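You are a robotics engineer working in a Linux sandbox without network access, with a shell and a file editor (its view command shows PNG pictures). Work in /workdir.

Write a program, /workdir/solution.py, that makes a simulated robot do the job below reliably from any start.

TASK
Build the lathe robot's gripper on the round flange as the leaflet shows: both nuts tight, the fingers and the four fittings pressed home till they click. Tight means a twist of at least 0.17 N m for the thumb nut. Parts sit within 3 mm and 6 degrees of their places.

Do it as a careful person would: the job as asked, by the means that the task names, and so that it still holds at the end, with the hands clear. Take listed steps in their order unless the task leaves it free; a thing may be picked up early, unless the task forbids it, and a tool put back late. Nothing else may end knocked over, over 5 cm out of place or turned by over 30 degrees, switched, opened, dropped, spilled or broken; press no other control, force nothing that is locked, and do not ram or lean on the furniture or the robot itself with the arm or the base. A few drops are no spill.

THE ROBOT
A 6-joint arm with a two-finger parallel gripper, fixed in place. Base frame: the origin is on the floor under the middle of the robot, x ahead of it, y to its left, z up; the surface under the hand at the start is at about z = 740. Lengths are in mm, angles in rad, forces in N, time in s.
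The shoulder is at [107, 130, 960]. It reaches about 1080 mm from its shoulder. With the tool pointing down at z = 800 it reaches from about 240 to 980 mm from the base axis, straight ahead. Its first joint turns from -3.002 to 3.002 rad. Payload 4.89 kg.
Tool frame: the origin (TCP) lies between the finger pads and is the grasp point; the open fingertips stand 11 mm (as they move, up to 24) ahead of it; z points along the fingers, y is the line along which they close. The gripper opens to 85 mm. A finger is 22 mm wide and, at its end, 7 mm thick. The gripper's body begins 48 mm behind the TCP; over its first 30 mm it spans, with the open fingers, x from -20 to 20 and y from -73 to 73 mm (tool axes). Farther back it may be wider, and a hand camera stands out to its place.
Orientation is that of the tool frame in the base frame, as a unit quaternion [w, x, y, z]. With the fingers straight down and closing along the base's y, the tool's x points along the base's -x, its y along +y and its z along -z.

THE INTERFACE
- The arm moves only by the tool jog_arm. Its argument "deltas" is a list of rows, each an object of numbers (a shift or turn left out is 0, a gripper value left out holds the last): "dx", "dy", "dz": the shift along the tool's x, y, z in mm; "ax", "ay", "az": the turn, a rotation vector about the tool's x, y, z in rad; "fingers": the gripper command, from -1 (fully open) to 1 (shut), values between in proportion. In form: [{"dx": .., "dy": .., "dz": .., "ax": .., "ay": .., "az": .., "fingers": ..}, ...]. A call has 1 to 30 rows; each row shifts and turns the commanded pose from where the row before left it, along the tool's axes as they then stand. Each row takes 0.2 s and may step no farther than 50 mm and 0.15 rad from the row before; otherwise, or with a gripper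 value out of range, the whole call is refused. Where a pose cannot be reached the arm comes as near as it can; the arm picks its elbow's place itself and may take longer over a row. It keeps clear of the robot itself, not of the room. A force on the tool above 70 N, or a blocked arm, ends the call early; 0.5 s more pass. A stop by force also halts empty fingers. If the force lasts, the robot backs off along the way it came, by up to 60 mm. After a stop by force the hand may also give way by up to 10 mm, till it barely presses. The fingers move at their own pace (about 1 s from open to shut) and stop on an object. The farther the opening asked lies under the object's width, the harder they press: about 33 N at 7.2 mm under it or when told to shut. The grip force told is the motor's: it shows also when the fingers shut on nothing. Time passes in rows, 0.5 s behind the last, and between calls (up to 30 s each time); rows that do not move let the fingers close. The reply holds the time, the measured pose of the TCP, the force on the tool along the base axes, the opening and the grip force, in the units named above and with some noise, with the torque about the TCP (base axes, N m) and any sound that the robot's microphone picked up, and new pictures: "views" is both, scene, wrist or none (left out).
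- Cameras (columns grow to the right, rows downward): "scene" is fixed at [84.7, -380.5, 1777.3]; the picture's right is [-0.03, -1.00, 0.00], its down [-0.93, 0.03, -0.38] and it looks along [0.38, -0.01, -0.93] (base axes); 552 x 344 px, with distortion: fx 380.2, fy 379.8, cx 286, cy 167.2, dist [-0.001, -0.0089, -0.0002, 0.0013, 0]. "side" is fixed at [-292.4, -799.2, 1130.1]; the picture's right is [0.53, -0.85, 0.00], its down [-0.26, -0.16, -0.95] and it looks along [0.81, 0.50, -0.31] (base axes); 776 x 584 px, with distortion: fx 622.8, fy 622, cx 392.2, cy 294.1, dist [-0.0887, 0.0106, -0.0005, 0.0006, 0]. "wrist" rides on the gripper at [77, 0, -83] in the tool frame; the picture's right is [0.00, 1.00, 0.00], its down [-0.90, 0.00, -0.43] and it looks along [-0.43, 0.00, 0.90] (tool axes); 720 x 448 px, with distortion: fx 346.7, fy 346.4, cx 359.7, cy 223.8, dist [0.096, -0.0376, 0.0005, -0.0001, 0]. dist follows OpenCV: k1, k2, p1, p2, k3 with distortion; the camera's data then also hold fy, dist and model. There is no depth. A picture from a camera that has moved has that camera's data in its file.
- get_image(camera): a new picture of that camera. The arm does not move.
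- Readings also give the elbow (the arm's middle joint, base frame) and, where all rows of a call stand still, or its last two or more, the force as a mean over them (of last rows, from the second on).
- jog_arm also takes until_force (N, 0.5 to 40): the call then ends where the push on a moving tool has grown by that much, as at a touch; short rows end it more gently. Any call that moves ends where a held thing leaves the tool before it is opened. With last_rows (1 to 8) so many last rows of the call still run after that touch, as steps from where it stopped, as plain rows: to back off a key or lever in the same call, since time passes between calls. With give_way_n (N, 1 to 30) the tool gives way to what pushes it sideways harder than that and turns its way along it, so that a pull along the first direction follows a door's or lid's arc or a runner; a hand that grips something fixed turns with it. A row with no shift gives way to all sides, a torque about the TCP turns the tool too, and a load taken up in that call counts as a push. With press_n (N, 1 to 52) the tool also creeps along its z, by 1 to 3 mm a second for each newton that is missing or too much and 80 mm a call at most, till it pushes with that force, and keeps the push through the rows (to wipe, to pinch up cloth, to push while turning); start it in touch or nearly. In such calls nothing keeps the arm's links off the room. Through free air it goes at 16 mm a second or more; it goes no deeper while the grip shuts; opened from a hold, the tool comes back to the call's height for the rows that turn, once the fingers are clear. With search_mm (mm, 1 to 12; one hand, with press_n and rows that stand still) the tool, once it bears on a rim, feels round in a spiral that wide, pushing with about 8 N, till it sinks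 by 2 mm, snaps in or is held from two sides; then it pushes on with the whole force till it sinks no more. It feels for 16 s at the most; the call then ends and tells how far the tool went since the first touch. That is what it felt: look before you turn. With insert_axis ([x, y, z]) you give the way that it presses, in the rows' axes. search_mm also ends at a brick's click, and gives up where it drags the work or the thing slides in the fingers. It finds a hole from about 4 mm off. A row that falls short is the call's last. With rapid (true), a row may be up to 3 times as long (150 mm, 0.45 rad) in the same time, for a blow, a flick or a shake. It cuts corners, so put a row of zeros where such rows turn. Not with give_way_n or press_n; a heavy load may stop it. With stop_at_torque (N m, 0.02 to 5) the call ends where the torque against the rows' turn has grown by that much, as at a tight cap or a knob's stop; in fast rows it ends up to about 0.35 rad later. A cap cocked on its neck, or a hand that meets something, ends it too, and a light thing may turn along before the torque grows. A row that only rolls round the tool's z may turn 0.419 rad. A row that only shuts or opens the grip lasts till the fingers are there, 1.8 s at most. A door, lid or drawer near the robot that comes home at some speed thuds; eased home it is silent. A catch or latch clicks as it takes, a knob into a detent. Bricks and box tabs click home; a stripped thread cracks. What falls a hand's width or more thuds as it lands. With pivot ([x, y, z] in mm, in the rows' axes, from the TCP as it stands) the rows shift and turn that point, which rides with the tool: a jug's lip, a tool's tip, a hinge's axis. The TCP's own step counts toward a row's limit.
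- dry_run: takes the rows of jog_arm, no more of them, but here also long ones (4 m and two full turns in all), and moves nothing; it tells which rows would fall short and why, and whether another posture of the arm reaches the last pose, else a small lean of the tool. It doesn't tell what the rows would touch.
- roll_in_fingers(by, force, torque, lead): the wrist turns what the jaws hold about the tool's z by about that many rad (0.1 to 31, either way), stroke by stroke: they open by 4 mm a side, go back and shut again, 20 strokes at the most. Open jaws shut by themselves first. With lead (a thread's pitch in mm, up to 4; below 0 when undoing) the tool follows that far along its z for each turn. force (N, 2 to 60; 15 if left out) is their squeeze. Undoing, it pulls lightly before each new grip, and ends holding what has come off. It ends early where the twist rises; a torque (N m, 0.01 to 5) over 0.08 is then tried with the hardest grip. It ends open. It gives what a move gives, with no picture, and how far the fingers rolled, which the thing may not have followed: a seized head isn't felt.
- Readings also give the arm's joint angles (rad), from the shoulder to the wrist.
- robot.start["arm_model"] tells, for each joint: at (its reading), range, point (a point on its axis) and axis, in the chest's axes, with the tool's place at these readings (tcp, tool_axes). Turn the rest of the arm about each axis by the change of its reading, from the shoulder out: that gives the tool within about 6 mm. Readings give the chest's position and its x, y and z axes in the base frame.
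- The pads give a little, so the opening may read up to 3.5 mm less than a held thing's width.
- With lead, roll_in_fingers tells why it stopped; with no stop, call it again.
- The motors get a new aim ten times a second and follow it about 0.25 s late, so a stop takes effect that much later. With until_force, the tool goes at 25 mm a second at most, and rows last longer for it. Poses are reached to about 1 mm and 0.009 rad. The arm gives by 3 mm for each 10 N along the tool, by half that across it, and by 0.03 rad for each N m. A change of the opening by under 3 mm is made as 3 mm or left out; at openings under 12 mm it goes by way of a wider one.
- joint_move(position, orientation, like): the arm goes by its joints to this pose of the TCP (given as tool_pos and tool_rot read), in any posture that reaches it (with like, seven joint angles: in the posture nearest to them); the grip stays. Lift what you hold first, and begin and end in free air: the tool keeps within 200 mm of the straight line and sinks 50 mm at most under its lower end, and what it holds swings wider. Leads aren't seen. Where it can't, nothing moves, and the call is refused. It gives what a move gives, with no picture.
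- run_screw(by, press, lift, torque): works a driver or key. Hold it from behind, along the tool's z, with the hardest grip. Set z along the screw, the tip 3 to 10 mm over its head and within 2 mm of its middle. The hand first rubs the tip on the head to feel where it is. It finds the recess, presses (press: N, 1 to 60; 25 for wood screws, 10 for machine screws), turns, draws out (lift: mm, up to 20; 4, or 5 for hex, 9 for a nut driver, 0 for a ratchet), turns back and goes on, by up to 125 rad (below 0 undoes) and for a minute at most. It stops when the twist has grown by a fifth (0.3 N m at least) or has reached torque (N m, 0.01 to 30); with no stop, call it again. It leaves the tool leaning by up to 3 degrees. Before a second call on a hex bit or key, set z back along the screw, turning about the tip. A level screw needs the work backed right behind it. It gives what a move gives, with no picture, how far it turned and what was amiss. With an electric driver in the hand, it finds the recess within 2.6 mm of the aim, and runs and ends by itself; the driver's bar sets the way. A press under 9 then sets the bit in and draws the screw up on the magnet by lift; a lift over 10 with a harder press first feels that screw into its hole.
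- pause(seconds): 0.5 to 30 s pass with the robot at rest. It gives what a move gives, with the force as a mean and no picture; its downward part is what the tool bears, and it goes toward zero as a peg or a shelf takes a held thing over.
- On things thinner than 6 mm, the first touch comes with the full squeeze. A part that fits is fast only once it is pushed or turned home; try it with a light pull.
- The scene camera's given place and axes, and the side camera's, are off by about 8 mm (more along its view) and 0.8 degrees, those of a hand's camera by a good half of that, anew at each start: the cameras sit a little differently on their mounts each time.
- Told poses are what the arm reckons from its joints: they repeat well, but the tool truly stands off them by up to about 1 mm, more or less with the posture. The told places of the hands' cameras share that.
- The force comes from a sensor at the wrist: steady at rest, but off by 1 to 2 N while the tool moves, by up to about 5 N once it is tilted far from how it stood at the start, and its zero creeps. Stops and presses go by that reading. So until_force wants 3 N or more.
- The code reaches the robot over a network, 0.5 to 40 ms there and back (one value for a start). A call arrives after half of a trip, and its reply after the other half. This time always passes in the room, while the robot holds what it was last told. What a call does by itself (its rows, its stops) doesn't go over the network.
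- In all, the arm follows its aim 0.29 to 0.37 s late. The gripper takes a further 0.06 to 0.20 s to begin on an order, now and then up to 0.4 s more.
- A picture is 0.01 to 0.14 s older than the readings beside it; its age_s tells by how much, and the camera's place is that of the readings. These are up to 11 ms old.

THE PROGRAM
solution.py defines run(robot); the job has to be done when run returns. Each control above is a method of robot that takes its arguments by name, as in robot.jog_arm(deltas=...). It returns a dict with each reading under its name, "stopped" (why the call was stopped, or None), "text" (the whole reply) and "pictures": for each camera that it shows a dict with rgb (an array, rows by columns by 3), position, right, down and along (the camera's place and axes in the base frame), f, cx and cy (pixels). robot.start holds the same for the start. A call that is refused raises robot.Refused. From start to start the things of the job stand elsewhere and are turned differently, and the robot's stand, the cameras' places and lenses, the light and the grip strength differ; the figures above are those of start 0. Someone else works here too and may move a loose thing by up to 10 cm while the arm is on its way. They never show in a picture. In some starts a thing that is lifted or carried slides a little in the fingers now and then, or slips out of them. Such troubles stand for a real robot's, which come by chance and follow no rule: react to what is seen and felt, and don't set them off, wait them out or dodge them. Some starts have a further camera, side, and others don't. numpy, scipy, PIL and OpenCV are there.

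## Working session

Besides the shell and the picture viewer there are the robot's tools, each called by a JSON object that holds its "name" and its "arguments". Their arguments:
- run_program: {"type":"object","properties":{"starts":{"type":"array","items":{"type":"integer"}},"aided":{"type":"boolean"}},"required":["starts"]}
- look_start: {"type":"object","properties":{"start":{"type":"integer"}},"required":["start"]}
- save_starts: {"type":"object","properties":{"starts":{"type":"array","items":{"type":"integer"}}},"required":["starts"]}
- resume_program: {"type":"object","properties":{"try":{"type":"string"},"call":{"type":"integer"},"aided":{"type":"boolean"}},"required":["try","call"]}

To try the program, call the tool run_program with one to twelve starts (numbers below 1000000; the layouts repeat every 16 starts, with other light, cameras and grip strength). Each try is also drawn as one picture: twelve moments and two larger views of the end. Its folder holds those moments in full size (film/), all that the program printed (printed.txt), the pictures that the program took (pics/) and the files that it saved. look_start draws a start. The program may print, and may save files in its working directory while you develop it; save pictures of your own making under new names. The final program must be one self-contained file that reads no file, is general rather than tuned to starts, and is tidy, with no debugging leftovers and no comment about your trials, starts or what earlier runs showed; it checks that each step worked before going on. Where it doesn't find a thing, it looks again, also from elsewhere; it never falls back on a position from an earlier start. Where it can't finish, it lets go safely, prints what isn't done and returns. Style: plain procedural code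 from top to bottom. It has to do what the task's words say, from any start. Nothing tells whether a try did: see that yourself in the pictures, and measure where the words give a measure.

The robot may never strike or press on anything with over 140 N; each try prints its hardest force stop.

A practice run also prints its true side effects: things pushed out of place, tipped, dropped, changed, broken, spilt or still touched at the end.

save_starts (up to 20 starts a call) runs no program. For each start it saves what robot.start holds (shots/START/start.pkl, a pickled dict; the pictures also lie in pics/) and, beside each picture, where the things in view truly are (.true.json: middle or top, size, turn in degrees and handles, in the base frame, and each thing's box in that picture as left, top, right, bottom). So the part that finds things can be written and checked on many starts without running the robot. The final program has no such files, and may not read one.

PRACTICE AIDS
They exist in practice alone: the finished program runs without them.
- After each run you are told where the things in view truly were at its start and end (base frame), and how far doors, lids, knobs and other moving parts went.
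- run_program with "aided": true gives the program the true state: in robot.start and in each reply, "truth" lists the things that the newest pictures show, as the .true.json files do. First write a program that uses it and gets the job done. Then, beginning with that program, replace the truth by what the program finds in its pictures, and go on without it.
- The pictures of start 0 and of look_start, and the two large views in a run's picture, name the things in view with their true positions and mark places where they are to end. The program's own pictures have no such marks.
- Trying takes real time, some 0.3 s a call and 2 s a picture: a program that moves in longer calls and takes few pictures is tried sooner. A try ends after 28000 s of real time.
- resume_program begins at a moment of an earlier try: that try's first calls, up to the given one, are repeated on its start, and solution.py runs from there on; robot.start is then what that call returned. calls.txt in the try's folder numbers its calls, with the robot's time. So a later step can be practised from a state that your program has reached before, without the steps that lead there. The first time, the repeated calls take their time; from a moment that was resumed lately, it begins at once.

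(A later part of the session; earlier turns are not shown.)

```bash
cd /workdir && wc -l src/*.py && cat src/g_pick.py
```

```text
  166 src/a_geometry.py
  111 src/b_parts.py
  212 src/c_vision.py
  327 src/d_scene.py
  228 src/e_arm.py
  198 src/f_find.py
  407 src/g_pick.py
  267 src/h_build.py
 1916 total


# ---------------------------------------------------------------- choosing a grip

# How a standing part is taken for its seat: the grip's middle along its x, the fingertips' height over its foot, its width there.
GRIPS = {'orange fitting': (0, 27, 14), 'brass nozzle': (0, 30, 12), 'red valve': (0, 24, 16), 'blue valve': (0, 24, 16),
         'spring': (0, 3, 21.5), 'housing': (0, 10, 56), 'piston': (0, 19, 10), 'jaw guide': (0, 6, 56), 'wedge': (0, 9, 24),
         'jaw': (2.3, 21, 16), 'cover': (0, 1.8, 56), 'nut': (0, 21, 22), 'finger': (0, 8, 28), 'pad': (-3.5, 10, 26)}
HOOKS = {'housing': (0, 8), 'jaw guide': (0, 6), 'cover': (24, 4.5)}  # a hole to drag a plate by: its x, and how deep to go


def turns(kind):
    """The turns about its own axis that leave a part looking the same."""
    count = PARTS[kind][2] or 24
    return [upright(0, 0, 0, yaw) for yaw in np.arange(count) * 2 * np.pi / count]


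def make_grip(kind, tool, width):
    """A grip: the tool's pose in the part's frame, the part's width, the opening to come with, and the fingers' reach over it."""
    local = apply(inv(tool), SHAPES[kind]['cloud'])
    reach = fingertip(width) - local[abs(local[:, 0]) < 16, 2].min(initial=fingertip(width))
    return dict(tool=tool, width=width, opening=width + 9 if width else 0, reach=reach)


def grip_room(pose, grip, points):
    """The room that the hand has at a part in this pose and on its way there; none where the arm does not reach."""
    T = pose @ grip['tool']
    if not (reachable(T) and reachable(backed(T, grip['reach'] + 5))) or lowest(T, grip['width']) < -3:
        return -99
    return min(room(backed(T, d), grip['opening'], points) for d in np.linspace(0, grip['reach'] + 25, 3))


def shuts_on_it_alone(T, width, points):
    """Whether the fingers can shut to a part's width without meeting any of these points of other things."""
    return room(T, width - 1, points) > 0.5


def strain(T):
    """How awkward a pose is for the wrist."""
    away = outward(T[:3, 3])
    return abs(posture(T)[1]) / 3 + 4 * max(0, -T[:2, 2] @ [np.cos(away), np.sin(away)])


def best_seating(kind, seat, grip):
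    """Of the turns in which a part may sit, the one that suits the hand best: the room that it leaves, and the part's pose."""
    points = obstacles()
    poses = [seat @ t for t in turns(kind)]
    rooms = [grip_room(raised(pose, DROP.get(kind, 0)), grip, points) for pose in poses]
    return max(zip(rooms, poses), key=lambda r: min(r[0], 8) - 3 * strain(r[1] @ grip['tool']))


def plan_pick(thing, seat):
    """The grip from above with which a part can go straight to its seat, or None."""
    kind, points = thing['kind'], obstacles(thing)
    x, height, width = GRIPS[kind]
    plans = []
    for heading in (0, np.pi) if PARTS[kind][2] else np.arange(24) * np.pi / 12:
        grip = make_grip(kind, frame([x, 0, height + fingertip(width)], pointing_down(heading)), width)
        gap = grip_room(thing['pose'], grip, points)
        T = thing['pose'] @ grip['tool']
        if gap > 2 and shuts_on_it_alone(T, width, points) and (not PARTS[kind][2] or best_seating(kind, seat, grip)[0] > 0):
            plans.append((min(gap, 12) - 3 * strain(T), grip))
    return max(plans, key=lambda p: p[0])[1] if plans else None


def sections(kind, axes, step):
    """Lines through a part along the y of these axes: their x and z, where they enter and leave, and if they do so squarely."""
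    grid = np.dstack(np.meshgrid(*[np.arange(-40, 41) * step] * 2))
    points, (low, high) = grid @ axes[:, ::2].T + UP * SHAPES[kind]['top'] / 2, np.full((2, 81, 81), np.nan)
    for normals, offsets in SHAPES[kind]['hulls']:
        rate = normals @ axes[:, 1] + 1e-9
        t = (offsets - points @ normals.T) / rate
        enter, leave = t[..., rate < 0].max(-1), t[..., rate > 0].min(-1)
        low, high = np.fmin(low, np.where(enter < leave, enter, np.nan)), np.fmax(high, np.where(enter < leave, leave, np.nan))
    square = np.minimum(*(np.hypot(*np.gradient(side, step)) for side in (low, high))) < 0.27
    return [a[low < high] for a in (grid, low, high, square)]


def pinches(kind):
    """All grips along a part's axes that hold it firmly: the tool's pose in its frame, the width, and how unsure the hold is."""
    step, middle, found = 2 if kind in PLATES else 1, UP * SHAPES[kind]['top'] / 2, []
    weight = mass_centre(kind) - middle
    for axes in [np.roll(np.eye(3), k, 0) for k in range(3 if PARTS[kind][2] else 2)]:
        grid, low, high, square = sections(kind, axes, step)
        for tilt in [turn([0, angle, 0]) for angle in np.radians(np.arange(0, 360, 10))]:
            xz = grid @ tilt[::2, ::2]
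            tips = np.array([(x, xz[abs(xz[:, 0] - x) < 11, 1].min(initial=99) + depth)
                             for x in np.arange(-7, 8) * 3 * step for depth in range(4, 27, 2)])
            beside, behind = abs(xz[:, 0] - tips[:, :1]), tips[:, 1:] - xz[:, 1]
            near = (beside < 12.5) & (behind > -1.5)
            y0, y1 = np.where(near, low, 99).min(1), np.where(near, high, -99).max(1)
            touch = (beside < 10) & (behind > 1) & square & (low < y0[:, None] + 1) & (high > y1[:, None] - 1)
            for i in np.flatnonzero((touch.sum(1) * step ** 2 > 10) & (y1 - y0 < 70)):
                width, lever = y1[i] - y0[i], norm(xz[touch[i]].mean(0) - (weight @ axes @ tilt)[::2])
                tool = frame(middle, axes @ tilt) @ frame([tips[i, 0], y0[i] + width / 2, tips[i, 1] - fingertip(width)])
                doubt = 4 / step / np.sqrt(touch[i].sum()) + lever / 30
                found += [(tool @ upright(0, 0, 0, yaw), width, doubt) for yaw in (0, np.pi)]
    return [np.array(column) for column in zip(*found)]


def grip_costs(ways, plane, least):
    """How poor each grip is while the part lies over this plane: endless where the hand has less than the least gap to it."""
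    down = plane[:3] @ ways['tools'][:, :3, :3]
    hand = (ways['boxes'] * np.stack([down, abs(down)], 1)[:, :, None]).sum((1, 3)).max(1)
    gap = -hand - ways['tools'][:, :3, 3] @ plane[:3] - plane[3]
    return np.where((gap > least) & (down[:, 2] > 0.49), 2 - 2 * down[:, 2] + np.maximum(3 - gap, 0) / 4, np.inf)


def regrips(kind):
    """The ways to turn a part over: its grips, and for each of its faces how many moves it takes to stand it up from there,
    what it costs to set it down there with each grip, and the best grips for the next move."""
    if kind not in S['regrips']:
        ways = S['regrips'][kind] = dict(zip(('tools', 'widths', 'doubts'), pinches(kind)), faces=resting_faces(kind))
        ways['boxes'] = np.array([hand_boxes(width) for width in ways['widths']])
        picks, puts = (np.array([grip_costs(ways, face, least) for face in ways['faces']]) for least in (1.3, -3))
        level = ways['faces'][:, 2]
        moves = np.where((level < -0.999) | ((level > 0.999) & (kind in EITHER_WAY_UP)), 0, np.inf)
        onward = {}
        for count in (1, 2, 3):
            costs = picks + puts[moves < count].min(0) + ways['doubts']
            for face in np.flatnonzero(np.isinf(moves) & (costs.min(1) < np.inf)):
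                moves[face], onward[face] = count, [i for i in costs[face].argsort()[:6] if costs[face, i] < np.inf]
        ways.update(moves=moves, puts=puts, onward=onward)
    return S['regrips'][kind]


def free_spots(thing):
    """A few places on the table that are well within reach and have room all round; the best come first."""
    spots, points = S['spots'], obstacles(thing)
    spots = spots[abs(norm((spots - S['shoulder'])[:, :2], axis=1) - 600) < 190]
    merit = np.minimum(KDTree(points[:, :2]).query(spots[:, :2])[0], 130) - 0.06 * norm(spots - middle_of(thing), axis=1)
    chosen = []
    for spot in spots[np.argsort(-merit)]:
        if len(chosen) < 4 and all(norm(spot - other) > 70 for other in chosen):
            chosen.append(spot)
    return chosen


def plan_place(kind, plane, onward, grip, spots, points):
    """A free place to set a part down on this plane, turned so that the hand can also take it with an onward grip; or None."""
    ways, end = regrips(kind), resting(kind, plane)
    nexts = [make_grip(kind, ways['tools'][i], ways['widths'][i]) for i in onward]
    for spot in spots:
        goals = [upright(*spot, yaw) @ end for yaw in np.arange(24) * np.pi / 12]
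        for goal in sorted(goals, key=lambda g: sum(strain(g @ each['tool']) for each in [grip] + nexts[:1])):
            if grip_room(goal, grip, points) > 10 and part_room(kind, goal, points) > 25:
                if not nexts or any(grip_room(goal, each, points) > 10 for each in nexts):
                    return goal
    return None


def shift_options(thing):
    """The grips and the planes to set a part down on, the best first. The part is stood up if that can be done in one go,
    else brought as near to it as it gets; at worst it is set down leaning, and left to settle."""
    kind, options = thing['kind'], []
    ways = regrips(kind)
    for spin in turns(kind)[:1 if PARTS[kind][2] else 12]:
        pose = thing['pose'] @ spin
        down = -pose[2, :3]
        level = swing(down, UP if kind in EITHER_WAY_UP and down[2] > 0 else -UP)
        leans = [np.r_[d, -(SHAPES[kind]['cloud'] @ d).max()] for d in (turn(level * s) @ down for s in (0.75, 0.5, 0.25, 0))]
        planes = np.vstack([ways['faces'], leans])
        puts = np.vstack([ways['puts'] + 10 * ways['moves'][:, None]]
                         + [grip_costs(ways, lean, -3) + 50 + 5 * k for k, lean in enumerate(leans)])
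        costs = grip_costs(ways, np.r_[down, S['table'] - pose[2, 3]], 1.3) + ways['doubts'] + puts
        options += [(costs[face, i], face, planes[face], i, spin) for i, face in enumerate(costs.argmin(0))]
    return [option[1:] for option in sorted(options, key=lambda o: o[0]) if option[0] < np.inf]


def plan_shift(thing):
    """A grip and a new place for a part, or None. Where it is hemmed in, the fingers come less widely open and with less room."""
    kind, points, spots = thing['kind'], obstacles(thing), free_spots(thing)
    ways, options, near = regrips(kind), shift_options(thing), points[norm(points - middle_of(thing), axis=1) < 70]
    for spare, least in ((9, 2), (5, 0.8), (4, -0.7)):
        tries = {}
        for face, plane, i, spin in options:
            pose, width = thing['pose'] @ spin, ways['widths'][i]
            T = pose @ ways['tools'][i]
            if tries.get(face, 0) >= 30 or not reachable(T) or room(T, width + spare, near) <= least:
                continue
            grip = dict(make_grip(kind, ways['tools'][i], width), opening=width + spare)
            fits = shuts_on_it_alone(T, width, near) and room(T, width + 1.5, cloud_of(kind, pose)) > 0
            if fits and grip_room(pose, grip, points) > least:
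                tries[face] = tries.get(face, 0) + 1
                goal = plan_place(kind, plane, ways['onward'].get(face, []), grip, spots, points)
                if goal is not None:  # the same grip, and those like it, are less welcome the next time
                    ways['doubts'] += 0.3 * (abs(ways['tools'] - grip['tool']) < [0.3, 0.3, 0.3, 8]).all((1, 2))
                    return dict(grip, tool=spin @ grip['tool']), goal @ inv(spin)
    return None


def hooks(thing):
    """Tool poses with a corner of the shut fingertips in a plate's hole."""
    x, depth = HOOKS[thing['kind']]
    return [thing['pose'] @ frame([side * x, 0, SHAPES[thing['kind']]['top'] - depth], pointing_down(heading))
            @ frame([-depth / np.tan(2 * tilt), 0, 0], turn([0, tilt, 0])) @ frame([11 * np.sign(tilt), 0, -fingertip(0)])
            for tilt in np.radians((-22, 22, -28, 28, -34, 34, -42, 42))
            for heading in np.arange(4) * np.pi / 2 for side in (-1, 1)]


def touches(thing):
    """Tool poses with the shut fingertips just over a part's top, at or near its middle."""
    middle, cloud = middle_of(thing)[:2], cloud_of(thing['kind'], thing['pose'])
    height = cloud[norm(cloud[:, :2] - middle, axis=1) < 18, 2].max() + 2 + fingertip(0)
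    return [frame([*middle + (x, y), height], pointing_down(heading))
            for x in (0, -5, 5) for y in (0, -5, 5) for heading in np.arange(12) * np.pi / 6]


def plan_drag(thing):
    """For a part that cannot be gripped: a hold with the shut fingertips, and a shift toward free table; or None."""
    kind, pose, points, plans = thing['kind'], thing['pose'], obstacles(thing), []
    holds, spare = (hooks(thing), 8) if kind in PLATES else (touches(thing), 2)
    holds = [(min(room(T, 0, points), room(backed(T, 25), 0, points), 8.1), T)
             for T in holds if reachable(raised(T, 30)) and reachable(T)]
    least = min(part_room(kind, pose, points) - 1, 20)
    for T in [T for gap, T in sorted(holds, key=lambda h: -h[0])[:3] if gap > spare]:
        for heading in np.arange(24) * np.pi / 12:
            for length in range(15, 121, 15):
                way = frame([length * np.cos(heading), length * np.sin(heading), 0])
                gap, end = part_room(kind, way @ pose, points), (way @ pose)[:3, 3]
                if gap < least or not reachable(way @ T) or room(way @ T, 0, points) < spare or inside_table(end) < 80:
                    break
                if length >= 30:
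                    merit = min(gap, 40) - max(0, norm((end - S['shoulder'])[:2]) - 860) - 10 * strain(T) - length / 20
                    plans.append((merit, make_grip(kind, inv(pose) @ T, 0), way))
    return max(plans, key=lambda p: p[0])[1:] if plans else None


# ---------------------------------------------------------------- picking up and setting down

def reach_for(thing, grip, views):
    """Look at a part once more from just over it, then slide the fingers in. Returns the part, or None if it is not as it was."""
    kind = thing['kind']
    open_to(grip['opening'])
    travel(drawn_in(backed(thing['pose'] @ grip['tool'], grip['reach'] + 25)))
    view = photo()
    pose, found = fit_on_table(SHAPES[kind], [view], thing['pose'], (5, 3, 2, 2))
    show('last', kind, [view], pose, found, exposed(view, thing))  #DEV
    if found < 0.45 and (thing.get('stray') or exposed(view, thing) < 0.6):
        pose, found = thing['pose'], 1.0
    review(views + [view], None if found > 0.6 else thing)
    thing = nearest(kind, middle_of(thing), 5)
    if thing and found > max(0.35, fit_on_table(SHAPES[kind], [view], thing['pose'], (3, 2))[1] - 0.06):
        thing['pose'] = pose
        if slide_in(pose @ grip['tool'], grip):
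            return thing
    log('NOT AS IT WAS', kind)  #DEV
    return None


def slide_in(T, grip):
    """Bring the fingers to their place at a part. Returns whether they got there without meeting anything."""
    settle(backed(T, grip['reach'] + 4))
    if move(T, until_force=7):
        move(drawn_in(backed(T, grip['reach'] + 25)))
        return False
    settle(T)
    return True


def draw_out(held):
    """A part that lies partly under the flange's rim is drawn out before it is lifted."""
    points = apply(inv(S['flange']), cloud_of(held['kind'], held['source']))
    inmost = points[norm(points[:, :2], axis=1).argmin()]
    under = FLANGE_RADIUS + 3 - norm(inmost[:2])
    if under > 0 and inmost[2] < -10:
        way = frame(S['flange'][:3, :2] @ inmost[:2] * under / norm(inmost[:2]))
        log('DRAW OUT', under)  #DEV
        move(raised(way @ S['aim'], 1.5), until_force=10)
        held['source'] = way @ held['source']


def grasp(thing, grip):
    """Shut the fingers, lift and look. Returns whether the part sits well in the hand; if not, it is left where it was."""
    open_to(0)
    S['opening'] = S['reply']['grip_width']
    if abs(S['opening'] - grip['width']) > 4:
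        log('BAD WIDTH', S['opening'])  #DEV
        let_go(grip)
        return False
    forget(thing)
    miss = inv(tool_pose()) @ thing['pose'] @ grip['tool']
    squared = frame([miss[0, 3], np.median(S['off centre'] or [0]), miss[2, 3]], turn([0, turn_of(miss[:3, :3])[1], 0]))
    held = S['held'] = dict(kind=thing['kind'], pose=squared @ inv(grip['tool']), grip=grip, source=thing['pose'])
    draw_out(held)
    move(drawn_in(raised(S['aim'], 30)))
    if not follow_held(photo()) or norm(apply(held['pose'] @ grip['tool'], [0, 0, 15]) - [0, 0, 15]) > 6:
        log('PUT BACK')  #DEV
        set_down(held['source'])
    return S['held'] is not None


def let_go(grip):
    S['held'] = None
    if norm(S['reply']['wrist_force']) > 4:
        move(tool_pose())
    open_to(grip['opening'])
    move(drawn_in(backed(S['aim'], grip['reach'] + 20)))


def follow_held(view):
    """Bring the held part's pose up to date: it may have slid down or swung between the pads. Returns whether it was seen."""
    held, tool, pads = S['held'], view['tool'], frame([0, 0, fingertip(S['opening']) - 6])
    model = SHAPES[held['kind']]

    def slid(pose, x):
        return frame(-x[0] * UP) @ tool @ pads @ nudge([x[3], x[1], 0, 0, x[2], 0]) @ inv(tool @ pads) @ pose

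    def refit(start, stiffness):
        x, found = fit(model, [view], lambda x: [inv(slid(start, x)) @ view['cam']],
                       np.zeros(4), (4, 3, 2, 2), [3, 3, stiffness, 300])
        pose = inv(tool) @ slid(start, x)
        change = inv(pads) @ pose @ inv(held['pose']) @ pads
        drop = (tool[:3, :3] @ change[:3, 3]) @ -UP
        size = max(drop / 2.5, -drop / 6, norm(turn_of(change[:3, :3])) / 0.07)
        length = seen_edges(model, view, inv(tool @ pose) @ view['cam'])[3].sum()
        return (found - CHANCE) * length * np.interp(size, [0.5, 1.8], [1.55, 1]), found, size, pose

    before, drops, results = tool @ held['pose'], np.arange(-6, held['grip']['reach'], 2), []
    for arcs, stiffness, least in (([0], 1e6, 0), (range(-24, 25, 3), 3, 0.42)):
        starts = [before] + search(model, [view], [slid(before, (drop, 0, arc, 0)) for drop in drops for arc in arcs], 0, 1)[:4]
        results += [r for r in (refit(start, stiffness) for start in starts) if r[1] >= least]
        _, found, size, pose = max(results, key=lambda r: r[0])
        if found > 0.45:
            break
    change = inv(pads) @ pose @ inv(held['pose']) @ pads  #DEV
    show('hand', held['kind'], [view], tool @ pose, found, change[:3, 3].round(1), round(np.degrees(turn_of(change[:3, :3])[1]), 1))  #DEV
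    if found > 0.5:
        S['off centre'].append((pose @ held['grip']['tool'])[1, 3])
    if found > 0.33 and size > 1:
        held['pose'] = pose
    held['pose'] = frame([0, np.median(S['off centre'] or [0]) - (held['pose'] @ held['grip']['tool'])[1, 3], 0]) @ held['pose']
    return found > 0.33


def set_down(goal):
    """Stand the held part on the table, by touch."""
    held = S['held']
    travel(drawn_in(raised(goal @ inv(held['pose']), 25)))
    follow_held(photo())
    T = goal @ inv(held['pose'])
    T = raised(T, max(-1.5, 1 - lowest(T, held['grip']['width'])))
    if not settle(raised(T, 7), until_force=4):
        jog([raised(T, h) for h in np.linspace(6, 0, 7)], until_force=3)
    log('set down at', (inv(goal) @ tool_pose() @ held['pose'])[:3, 3], np.degrees(turn_of((inv(goal) @ tool_pose() @ held['pose'])[:3, :3])))  #DEV
    let_go(held['grip'])
    S['things'].append(dict(kind=held['kind'], pose=goal, mark=1.0))


def shift(thing, views):
    """Move a part to where it is easier to take, standing it up if it lies. Returns whether there was a way to try."""
    plan = plan_shift(thing)
    if plan:
        grip, goal = plan
        log('SHIFT', thing['kind'], grip['width'], (inv(S['flange']) @ goal)[:3, 3], goal[2, 2], np.degrees(np.arccos(-0.9999 * np.array([(p @ grip['tool'])[2, 2] for p in (thing['pose'], goal)]))))  #DEV
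        thing = reach_for(thing, grip, views)
        if thing and grasp(thing, grip):
            set_down(goal)
    return bool(plan)


def drag(thing, views):
    """Draw a part to where it can be gripped: a plate by its hole, another by a light press. Returns whether there was a way."""
    plan = plan_drag(thing)
    if plan:
        grip, way = plan
        log('DRAG', thing['kind'], way[:3, 3])  #DEV
        thing = reach_for(thing, grip, views)
        if thing:
            if thing['kind'] not in PLATES:
                press(6)
            start = tool_pose()
            move(way @ S['aim'], until_force=25)
            thing['pose'] = frame((tool_pose() - start)[:3, 3] * [1, 1, 0]) @ thing['pose']
            move(raised(tool_pose(), 30))
    return bool(plan)


def clear_round(thing):
    """Move the nearest loose neighbour of a part out of the way. Returns whether there was one to move."""
    spot = middle_of(thing)
    for other in sorted(loose(), key=lambda t: norm(middle_of(t) - spot)):
        if other is not thing and norm(middle_of(other) - spot) < 140 and plan_shift(other):
            views = inspect(other)
            other = nearest(other['kind'], middle_of(other), 30)
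            return other is None or shift(other, views)
    return False


def make_way(thing, views):
    """Do something for a part that cannot go straight to its seat. Returns whether there was anything to try."""
    plain = thing['kind'] not in PLATES and not thing.get('stray')
    return shift(thing, views) or (plain and clear_round(thing)) or drag(thing, views) or clear_round(thing)


def fetch(kind, seat):
    """Get a part of this kind into the hand, held so that it can go to its seat."""
    for _ in range(12):
        thing, views = locate(kind, seat[:3, 3])
        grip = standing(thing) and plan_pick(thing, seat)
        if grip:
            thing = reach_for(thing, grip, views)
            if thing and grasp(thing, grip):
                return
        elif not make_way(thing, views):
            break
    raise Trouble('the %s could not be picked up' % kind)
```

```bash
cd /workdir && grep -n "piston" runs/030_start183/log.txt | cut -c1-260 | tail -20; cat dev/pics.py; cat src/f_find.py
```

```text
48:thing piston [-124.1  -19.2  -36. ] 135 1.0 0.65
179:thing piston [-124.1  -19.2  -36. ] 135 1.0 0.65
352:  # first spring 67 [-107.69   50.13  -36.  ] 135.7 found 0.63 ['spring/1.0/0:0.63 spring/0.0/48:0.33 piston/-0.4/178:0.23']
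437:STEP piston
449:  # first piston 85 [-123.69  -18.93  -36.  ] 135.8 found 0.6 ['piston/1.0/0:0.60 piston/-0.4/-67:0.46 finger/0.0/43:0.21']
454:  # last piston 86 [-123.62  -18.9   -36.  ] 136.4 found 0.61 1.0
461:  # hand piston 87 [-124.48  -19.03   -2.89] 136.2 found 0.62 [ 0.   0.1 -3.3] 0.0
464:DROP piston leaflet
465:SLIPPED piston [151.71 206.31  24.8 ] [-123.62  -18.9   -36.  ]
491:thing piston [160.7 192.  -18.3] -2 0.0 0.4
498:  # first piston 89 [159.98 191.95 -18.25] -0.8 found 0.39 ['piston/0.0/-137:0.40 piston/-0.4/70:0.32 finger/1.0/-132:0.30', 'piston/0.0/-135:0.16 piston/1.0/0:0.15 piston/-0.4/118:0.13', 'piston/0.0/-135:0.39 piston/-0.4/70:0.33 piston/1.0/0:0.29']
499:SHIFT piston 9.97 [ 400. -130.  -36.] 1.0 [33.23 60.  ]
504:  # last piston 91 [160.39 190.75 -18.25] -3.4 found 0.23 0.86
505:NOT AS IT WAS piston
527:  # any piston 100 [ 81.17 550.61 -45.73] 141.2 found 0.42 0.59
528:TROUBLE the piston could not be picked up 
from lib import *
ims=[]
for a in sys.argv[1:]:
    run,ns=a.split(':');V=load(run)
    for n in map(int,ns.split(',')):
        n=n if n>0 else max(V)+1+n
        im=bgr(restore(V,n));cv2.putText(im,f'{run} {n}',(4,440),0,0.6,(0,255,255),1)
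        ims.append(cv2.resize(im,None,fx=0.8,fy=0.8,interpolation=cv2.INTER_AREA))
grid(ims,min(3,len(ims)),'/workdir/dev/o.png')


# ---------------------------------------------------------------- getting to know the table

# Places that the hand camera is aimed at, in the flange's frame: for its calibration (with heading, elevation and distance),
# and to see the whole table.
ROUND_FLANGE = ((-130, 0, 0, 65, 250), (130, 0, 0, 65, 250), (0, 0, 0, 45, 240), (0, 0, 1.6, 65, 240),
                (0, -30, 1.6, 90, 240), (0, -30, -1.6, 90, 240), (0, 0, -1.6, 65, 240))
OVER_TABLE = ((0, -100), (-350, -90), (-400, 160), (-150, 150), (150, 150), (400, 160), (370, -90))


def flange_sightings():
    """The flange's rough pose as each camera shows it, again and again while the arm swings aside."""
    start, shoulder = S['aim'], frame(S['shoulder'])
    for angle in (0, 0.5, -0.5, 1.0, -1.0):
        for name in S['robot'].start['pictures']:
            move(shoulder @ upright(0, 0, 0, angle) @ inv(shoulder) @ start)
            flange = spot_flange(make_view(S['robot'].get_image(camera=name)['pictures'][name]))
            log('sighting', angle, name, flange is not None)  #DEV
            if flange is not None:
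                yield flange


def find_flange():
    """Measure the flange from all round and calibrate the hand camera on it. Returns the views."""
    for rough in flange_sightings():
        move(drawn_in(looking(rough[:3, 3], yaw_of(rough) + np.pi / 2, 90, 345)))
        views = [photo()]
        flange = spot_flange(views[0])
        if flange is None:
            continue
        for x, y, heading, elevation, distance in ROUND_FLANGE:
            move(drawn_in(looking(apply(flange, [x, y, 0]), yaw_of(flange) + np.pi / 2 + heading, elevation, distance)))
            views.append(photo())
        flange, correction, found = calibrate(views, flange)
        log('calibrated', flange[:3, 3], correction[:3, 3], found)  #DEV
        if found > 0.4:
            S['flange'], S['correction'] = flange, correction
            return views
        move(raised(S['aim'], 120))
    raise Trouble('the flange was not found')


def get_bearings():
    """Find the flange, the leaflet, the table's edges and the parts."""
    views = find_flange()
    S['table'] = S['flange'][2, 3] - FLANGE_HEIGHT
    views = [make_view(v['picture'], v['width']) for v in views]
    steel = apply(S['flange'], circle(60, 0))
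    S['white'] = np.median(np.vstack([chroma(sample(v['rgb'], project(v, v['cam'], steel)[None]))[0] for v in views]), 0)
    note_fixtures(views)
    open_to(0)
    wide = [look_over(x, y) for x, y in OVER_TABLE]
    note_fixtures(views + wide)
    note_table(views + wide)
    take_stock(views[:1] + wide)
    S['survey'] = [remembered(view) for view in wide]
    log_things()  #DEV


def note_fixtures(views):
    poses = dict(flange=S['flange'], leaflet=find_leaflet(views))
    S['things'] = [dict(kind=kind, pose=pose, fixed=True) for kind, pose in poses.items() if pose is not None]


def look_over(x, y, heading=0.0, elevation=80, distance=340):
    return look_at(apply(S['flange'], [x, y, -FLANGE_HEIGHT]), yaw_of(S['flange']) + np.pi / 2 + heading, elevation, distance)


def overview():
    """Three pictures of the work from all round, to tell later what has fallen on it."""
    memories = []
    for heading in (-1.9, 0, 1.9):
        point = apply(S['flange'], [-50 * np.sin(heading), 50 * np.cos(heading), 40])
        memories.append(remembered(look_at(point, yaw_of(S['flange']) + np.pi / 2 + heading, 54, 330)))
    return memories


def look_again(memory):
    travel(memory['stand'])
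    return photo()


def standing(thing):
    return thing['pose'][2, 2] > 0.9995


def measure(kind, spot, least=0.42, views=()):
    """Look at a spot from three sides for a part in any pose. If it fits well enough it is noted as a stray, and returned."""
    views = [*views] + [look_at(spot, outward(spot) + heading, 68, 290 if kind in PLATES else 200) for heading in (1.9, 0, -1.9)]
    pose, found = any_pose(kind, views, spot)
    show('any', kind, views, pose, found, pose[2, 2])  #DEV
    thing = dict(kind=kind, pose=pose, mark=found, stray=True, fresh=True)
    if found < least + 0.06 * (kind in PLATES) or any(norm(middle_of(t) - middle_of(thing)) < 6 for t in loose()):
        return None
    lean = frame([0, 0, 0], turn(swing(pose[:3, 2], UP)))
    if lean[2, 2] > (0.9997 if kind in PLATES else 0.998):
        thing['pose'] = frame(middle_of(thing)) @ lean @ frame(-middle_of(thing)) @ pose
    S['things'].append(thing)
    return thing


def look_on_work(kind):
    """Compare the work with how it looked before this step. Returns the part of this kind that has fallen on it, or None."""
    views = [look_again(memory) for memory in S['overview']]
    for spot in changed_on_work(kind, S['overview'], views):
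        log('work', kind, [v['n'] for v in views])  #DEV
        thing = measure(kind, spot, views=views)
        if thing:
            return thing
    return None


def patch_spots(kind, view):
    """The places of the patches in a part's colour that no part lying flat explains."""
    return [ground(view, middle, S['table'] + 15)[0] for _, middle, area in patches(view, PARTS[kind][1])
            if area > (1000 if kind in PLATES else 150)]


def look_into(kind, spots, checked):
    """Look closely for a missing part at those of these spots that have not been checked yet."""
    for spot in spots:
        if missing(kind) and all(norm(spot - other) > 20 for other in checked):
            checked.append(spot)
            measure(kind, spot)


def look_round(kind, spot):
    """Look over the surroundings of a spot, from more sides while a part of this kind is missing."""
    views = []
    for heading in (0, 1.6, -1.6):
        if missing(kind):
            views.append(look_at(spot, outward(spot) + heading, 80, 290))
            review(views)
    if views:
        look_into(kind, patch_spots(kind, views[0]), [])


def inspect(thing):
    """Look closely at where a thing was last seen, and from more sides if it is not plainly there. Returns the views."""
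    spot = middle_of(thing)
    if thing.get('stray'):
        if not thing.pop('fresh', False):
            forget(thing)
            measure(thing['kind'], spot)
        return []
    views = [look_at(spot, outward(spot), 62, 190)]
    review(views, thing)
    seen = nearest(None, spot, 30)
    if not seen:
        look_round(thing['kind'], spot)
    elif seen['mark'] < 0.55 or seen['kind'] != thing['kind'] or not standing(seen):
        views.append(look_at(spot, outward(spot) + 1.4, 78, 200))
        review(views, seen)
        seen = nearest(None, spot, 30)
        if seen and seen['mark'] < 0.46 and not seen.get('stray'):
            forget(seen)
            if not any(measure(kind, middle_of(seen), seen['mark'] + 0.13) for kind in PARTS
                       if missing(kind) and PARTS[kind][1] == PARTS[seen['kind']][1]):
                S['things'].append(seen)
    return views


def locate(kind, near):
    """A part of this kind that has just been seen from close by, and those views. A missing part is searched for first."""
    stands = [(x, y, *way) for way in ((1.2, 85, 300), (-1.2, 60, 300), (0, 55, 260), (3.1, 88, 260)) for x, y in OVER_TABLE]
    survey, checked, work_seen = list(S['survey']), [], False
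    on_rack = [apply(t['pose'], [x, 0, 32]) for t in S['things'] if t['kind'] == 'rack' for x in np.linspace(-72, 72, 5)]
    for _ in range(90):
        suspects = [t for t in loose() if PARTS[t['kind']][1] == PARTS[kind][1] and t['mark'] < (0.55 if len(stands) > 14 else 2)
                    and all(norm(middle_of(t) - spot) > 30 for spot in checked)]
        if not missing(kind):
            thing = nearest(kind, near)
            views = inspect(thing)
            thing = nearest(kind, middle_of(thing), 30)
            if thing:
                views and show('first', kind, views, thing['pose'], thing['mark'], ranks())  #DEV
                return thing, views
            log('GONE', kind)  #DEV
        elif suspects:
            checked.append(middle_of(suspects[0]))
            inspect(suspects[0])
        elif not work_seen:
            work_seen = True
            look_on_work(kind)
        elif survey:
            view = look_again(survey[0])
            review([view])
            look_into(kind, changed_on_table(survey.pop(0), view), checked)
        elif on_rack:
            look_into(kind, [on_rack.pop()], checked)
        elif stands:
            view = look_over(*stands.pop(0))
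            review([view])
            look_into(kind, patch_spots(kind, view), checked)
        else:
            break
    raise Trouble('the %s was not found' % kind)
```

```bash
cd /workdir/dev && python pics.py 030_start183:90,91,93,94 2>&1 | tail -3
```

```text
(no output)
```

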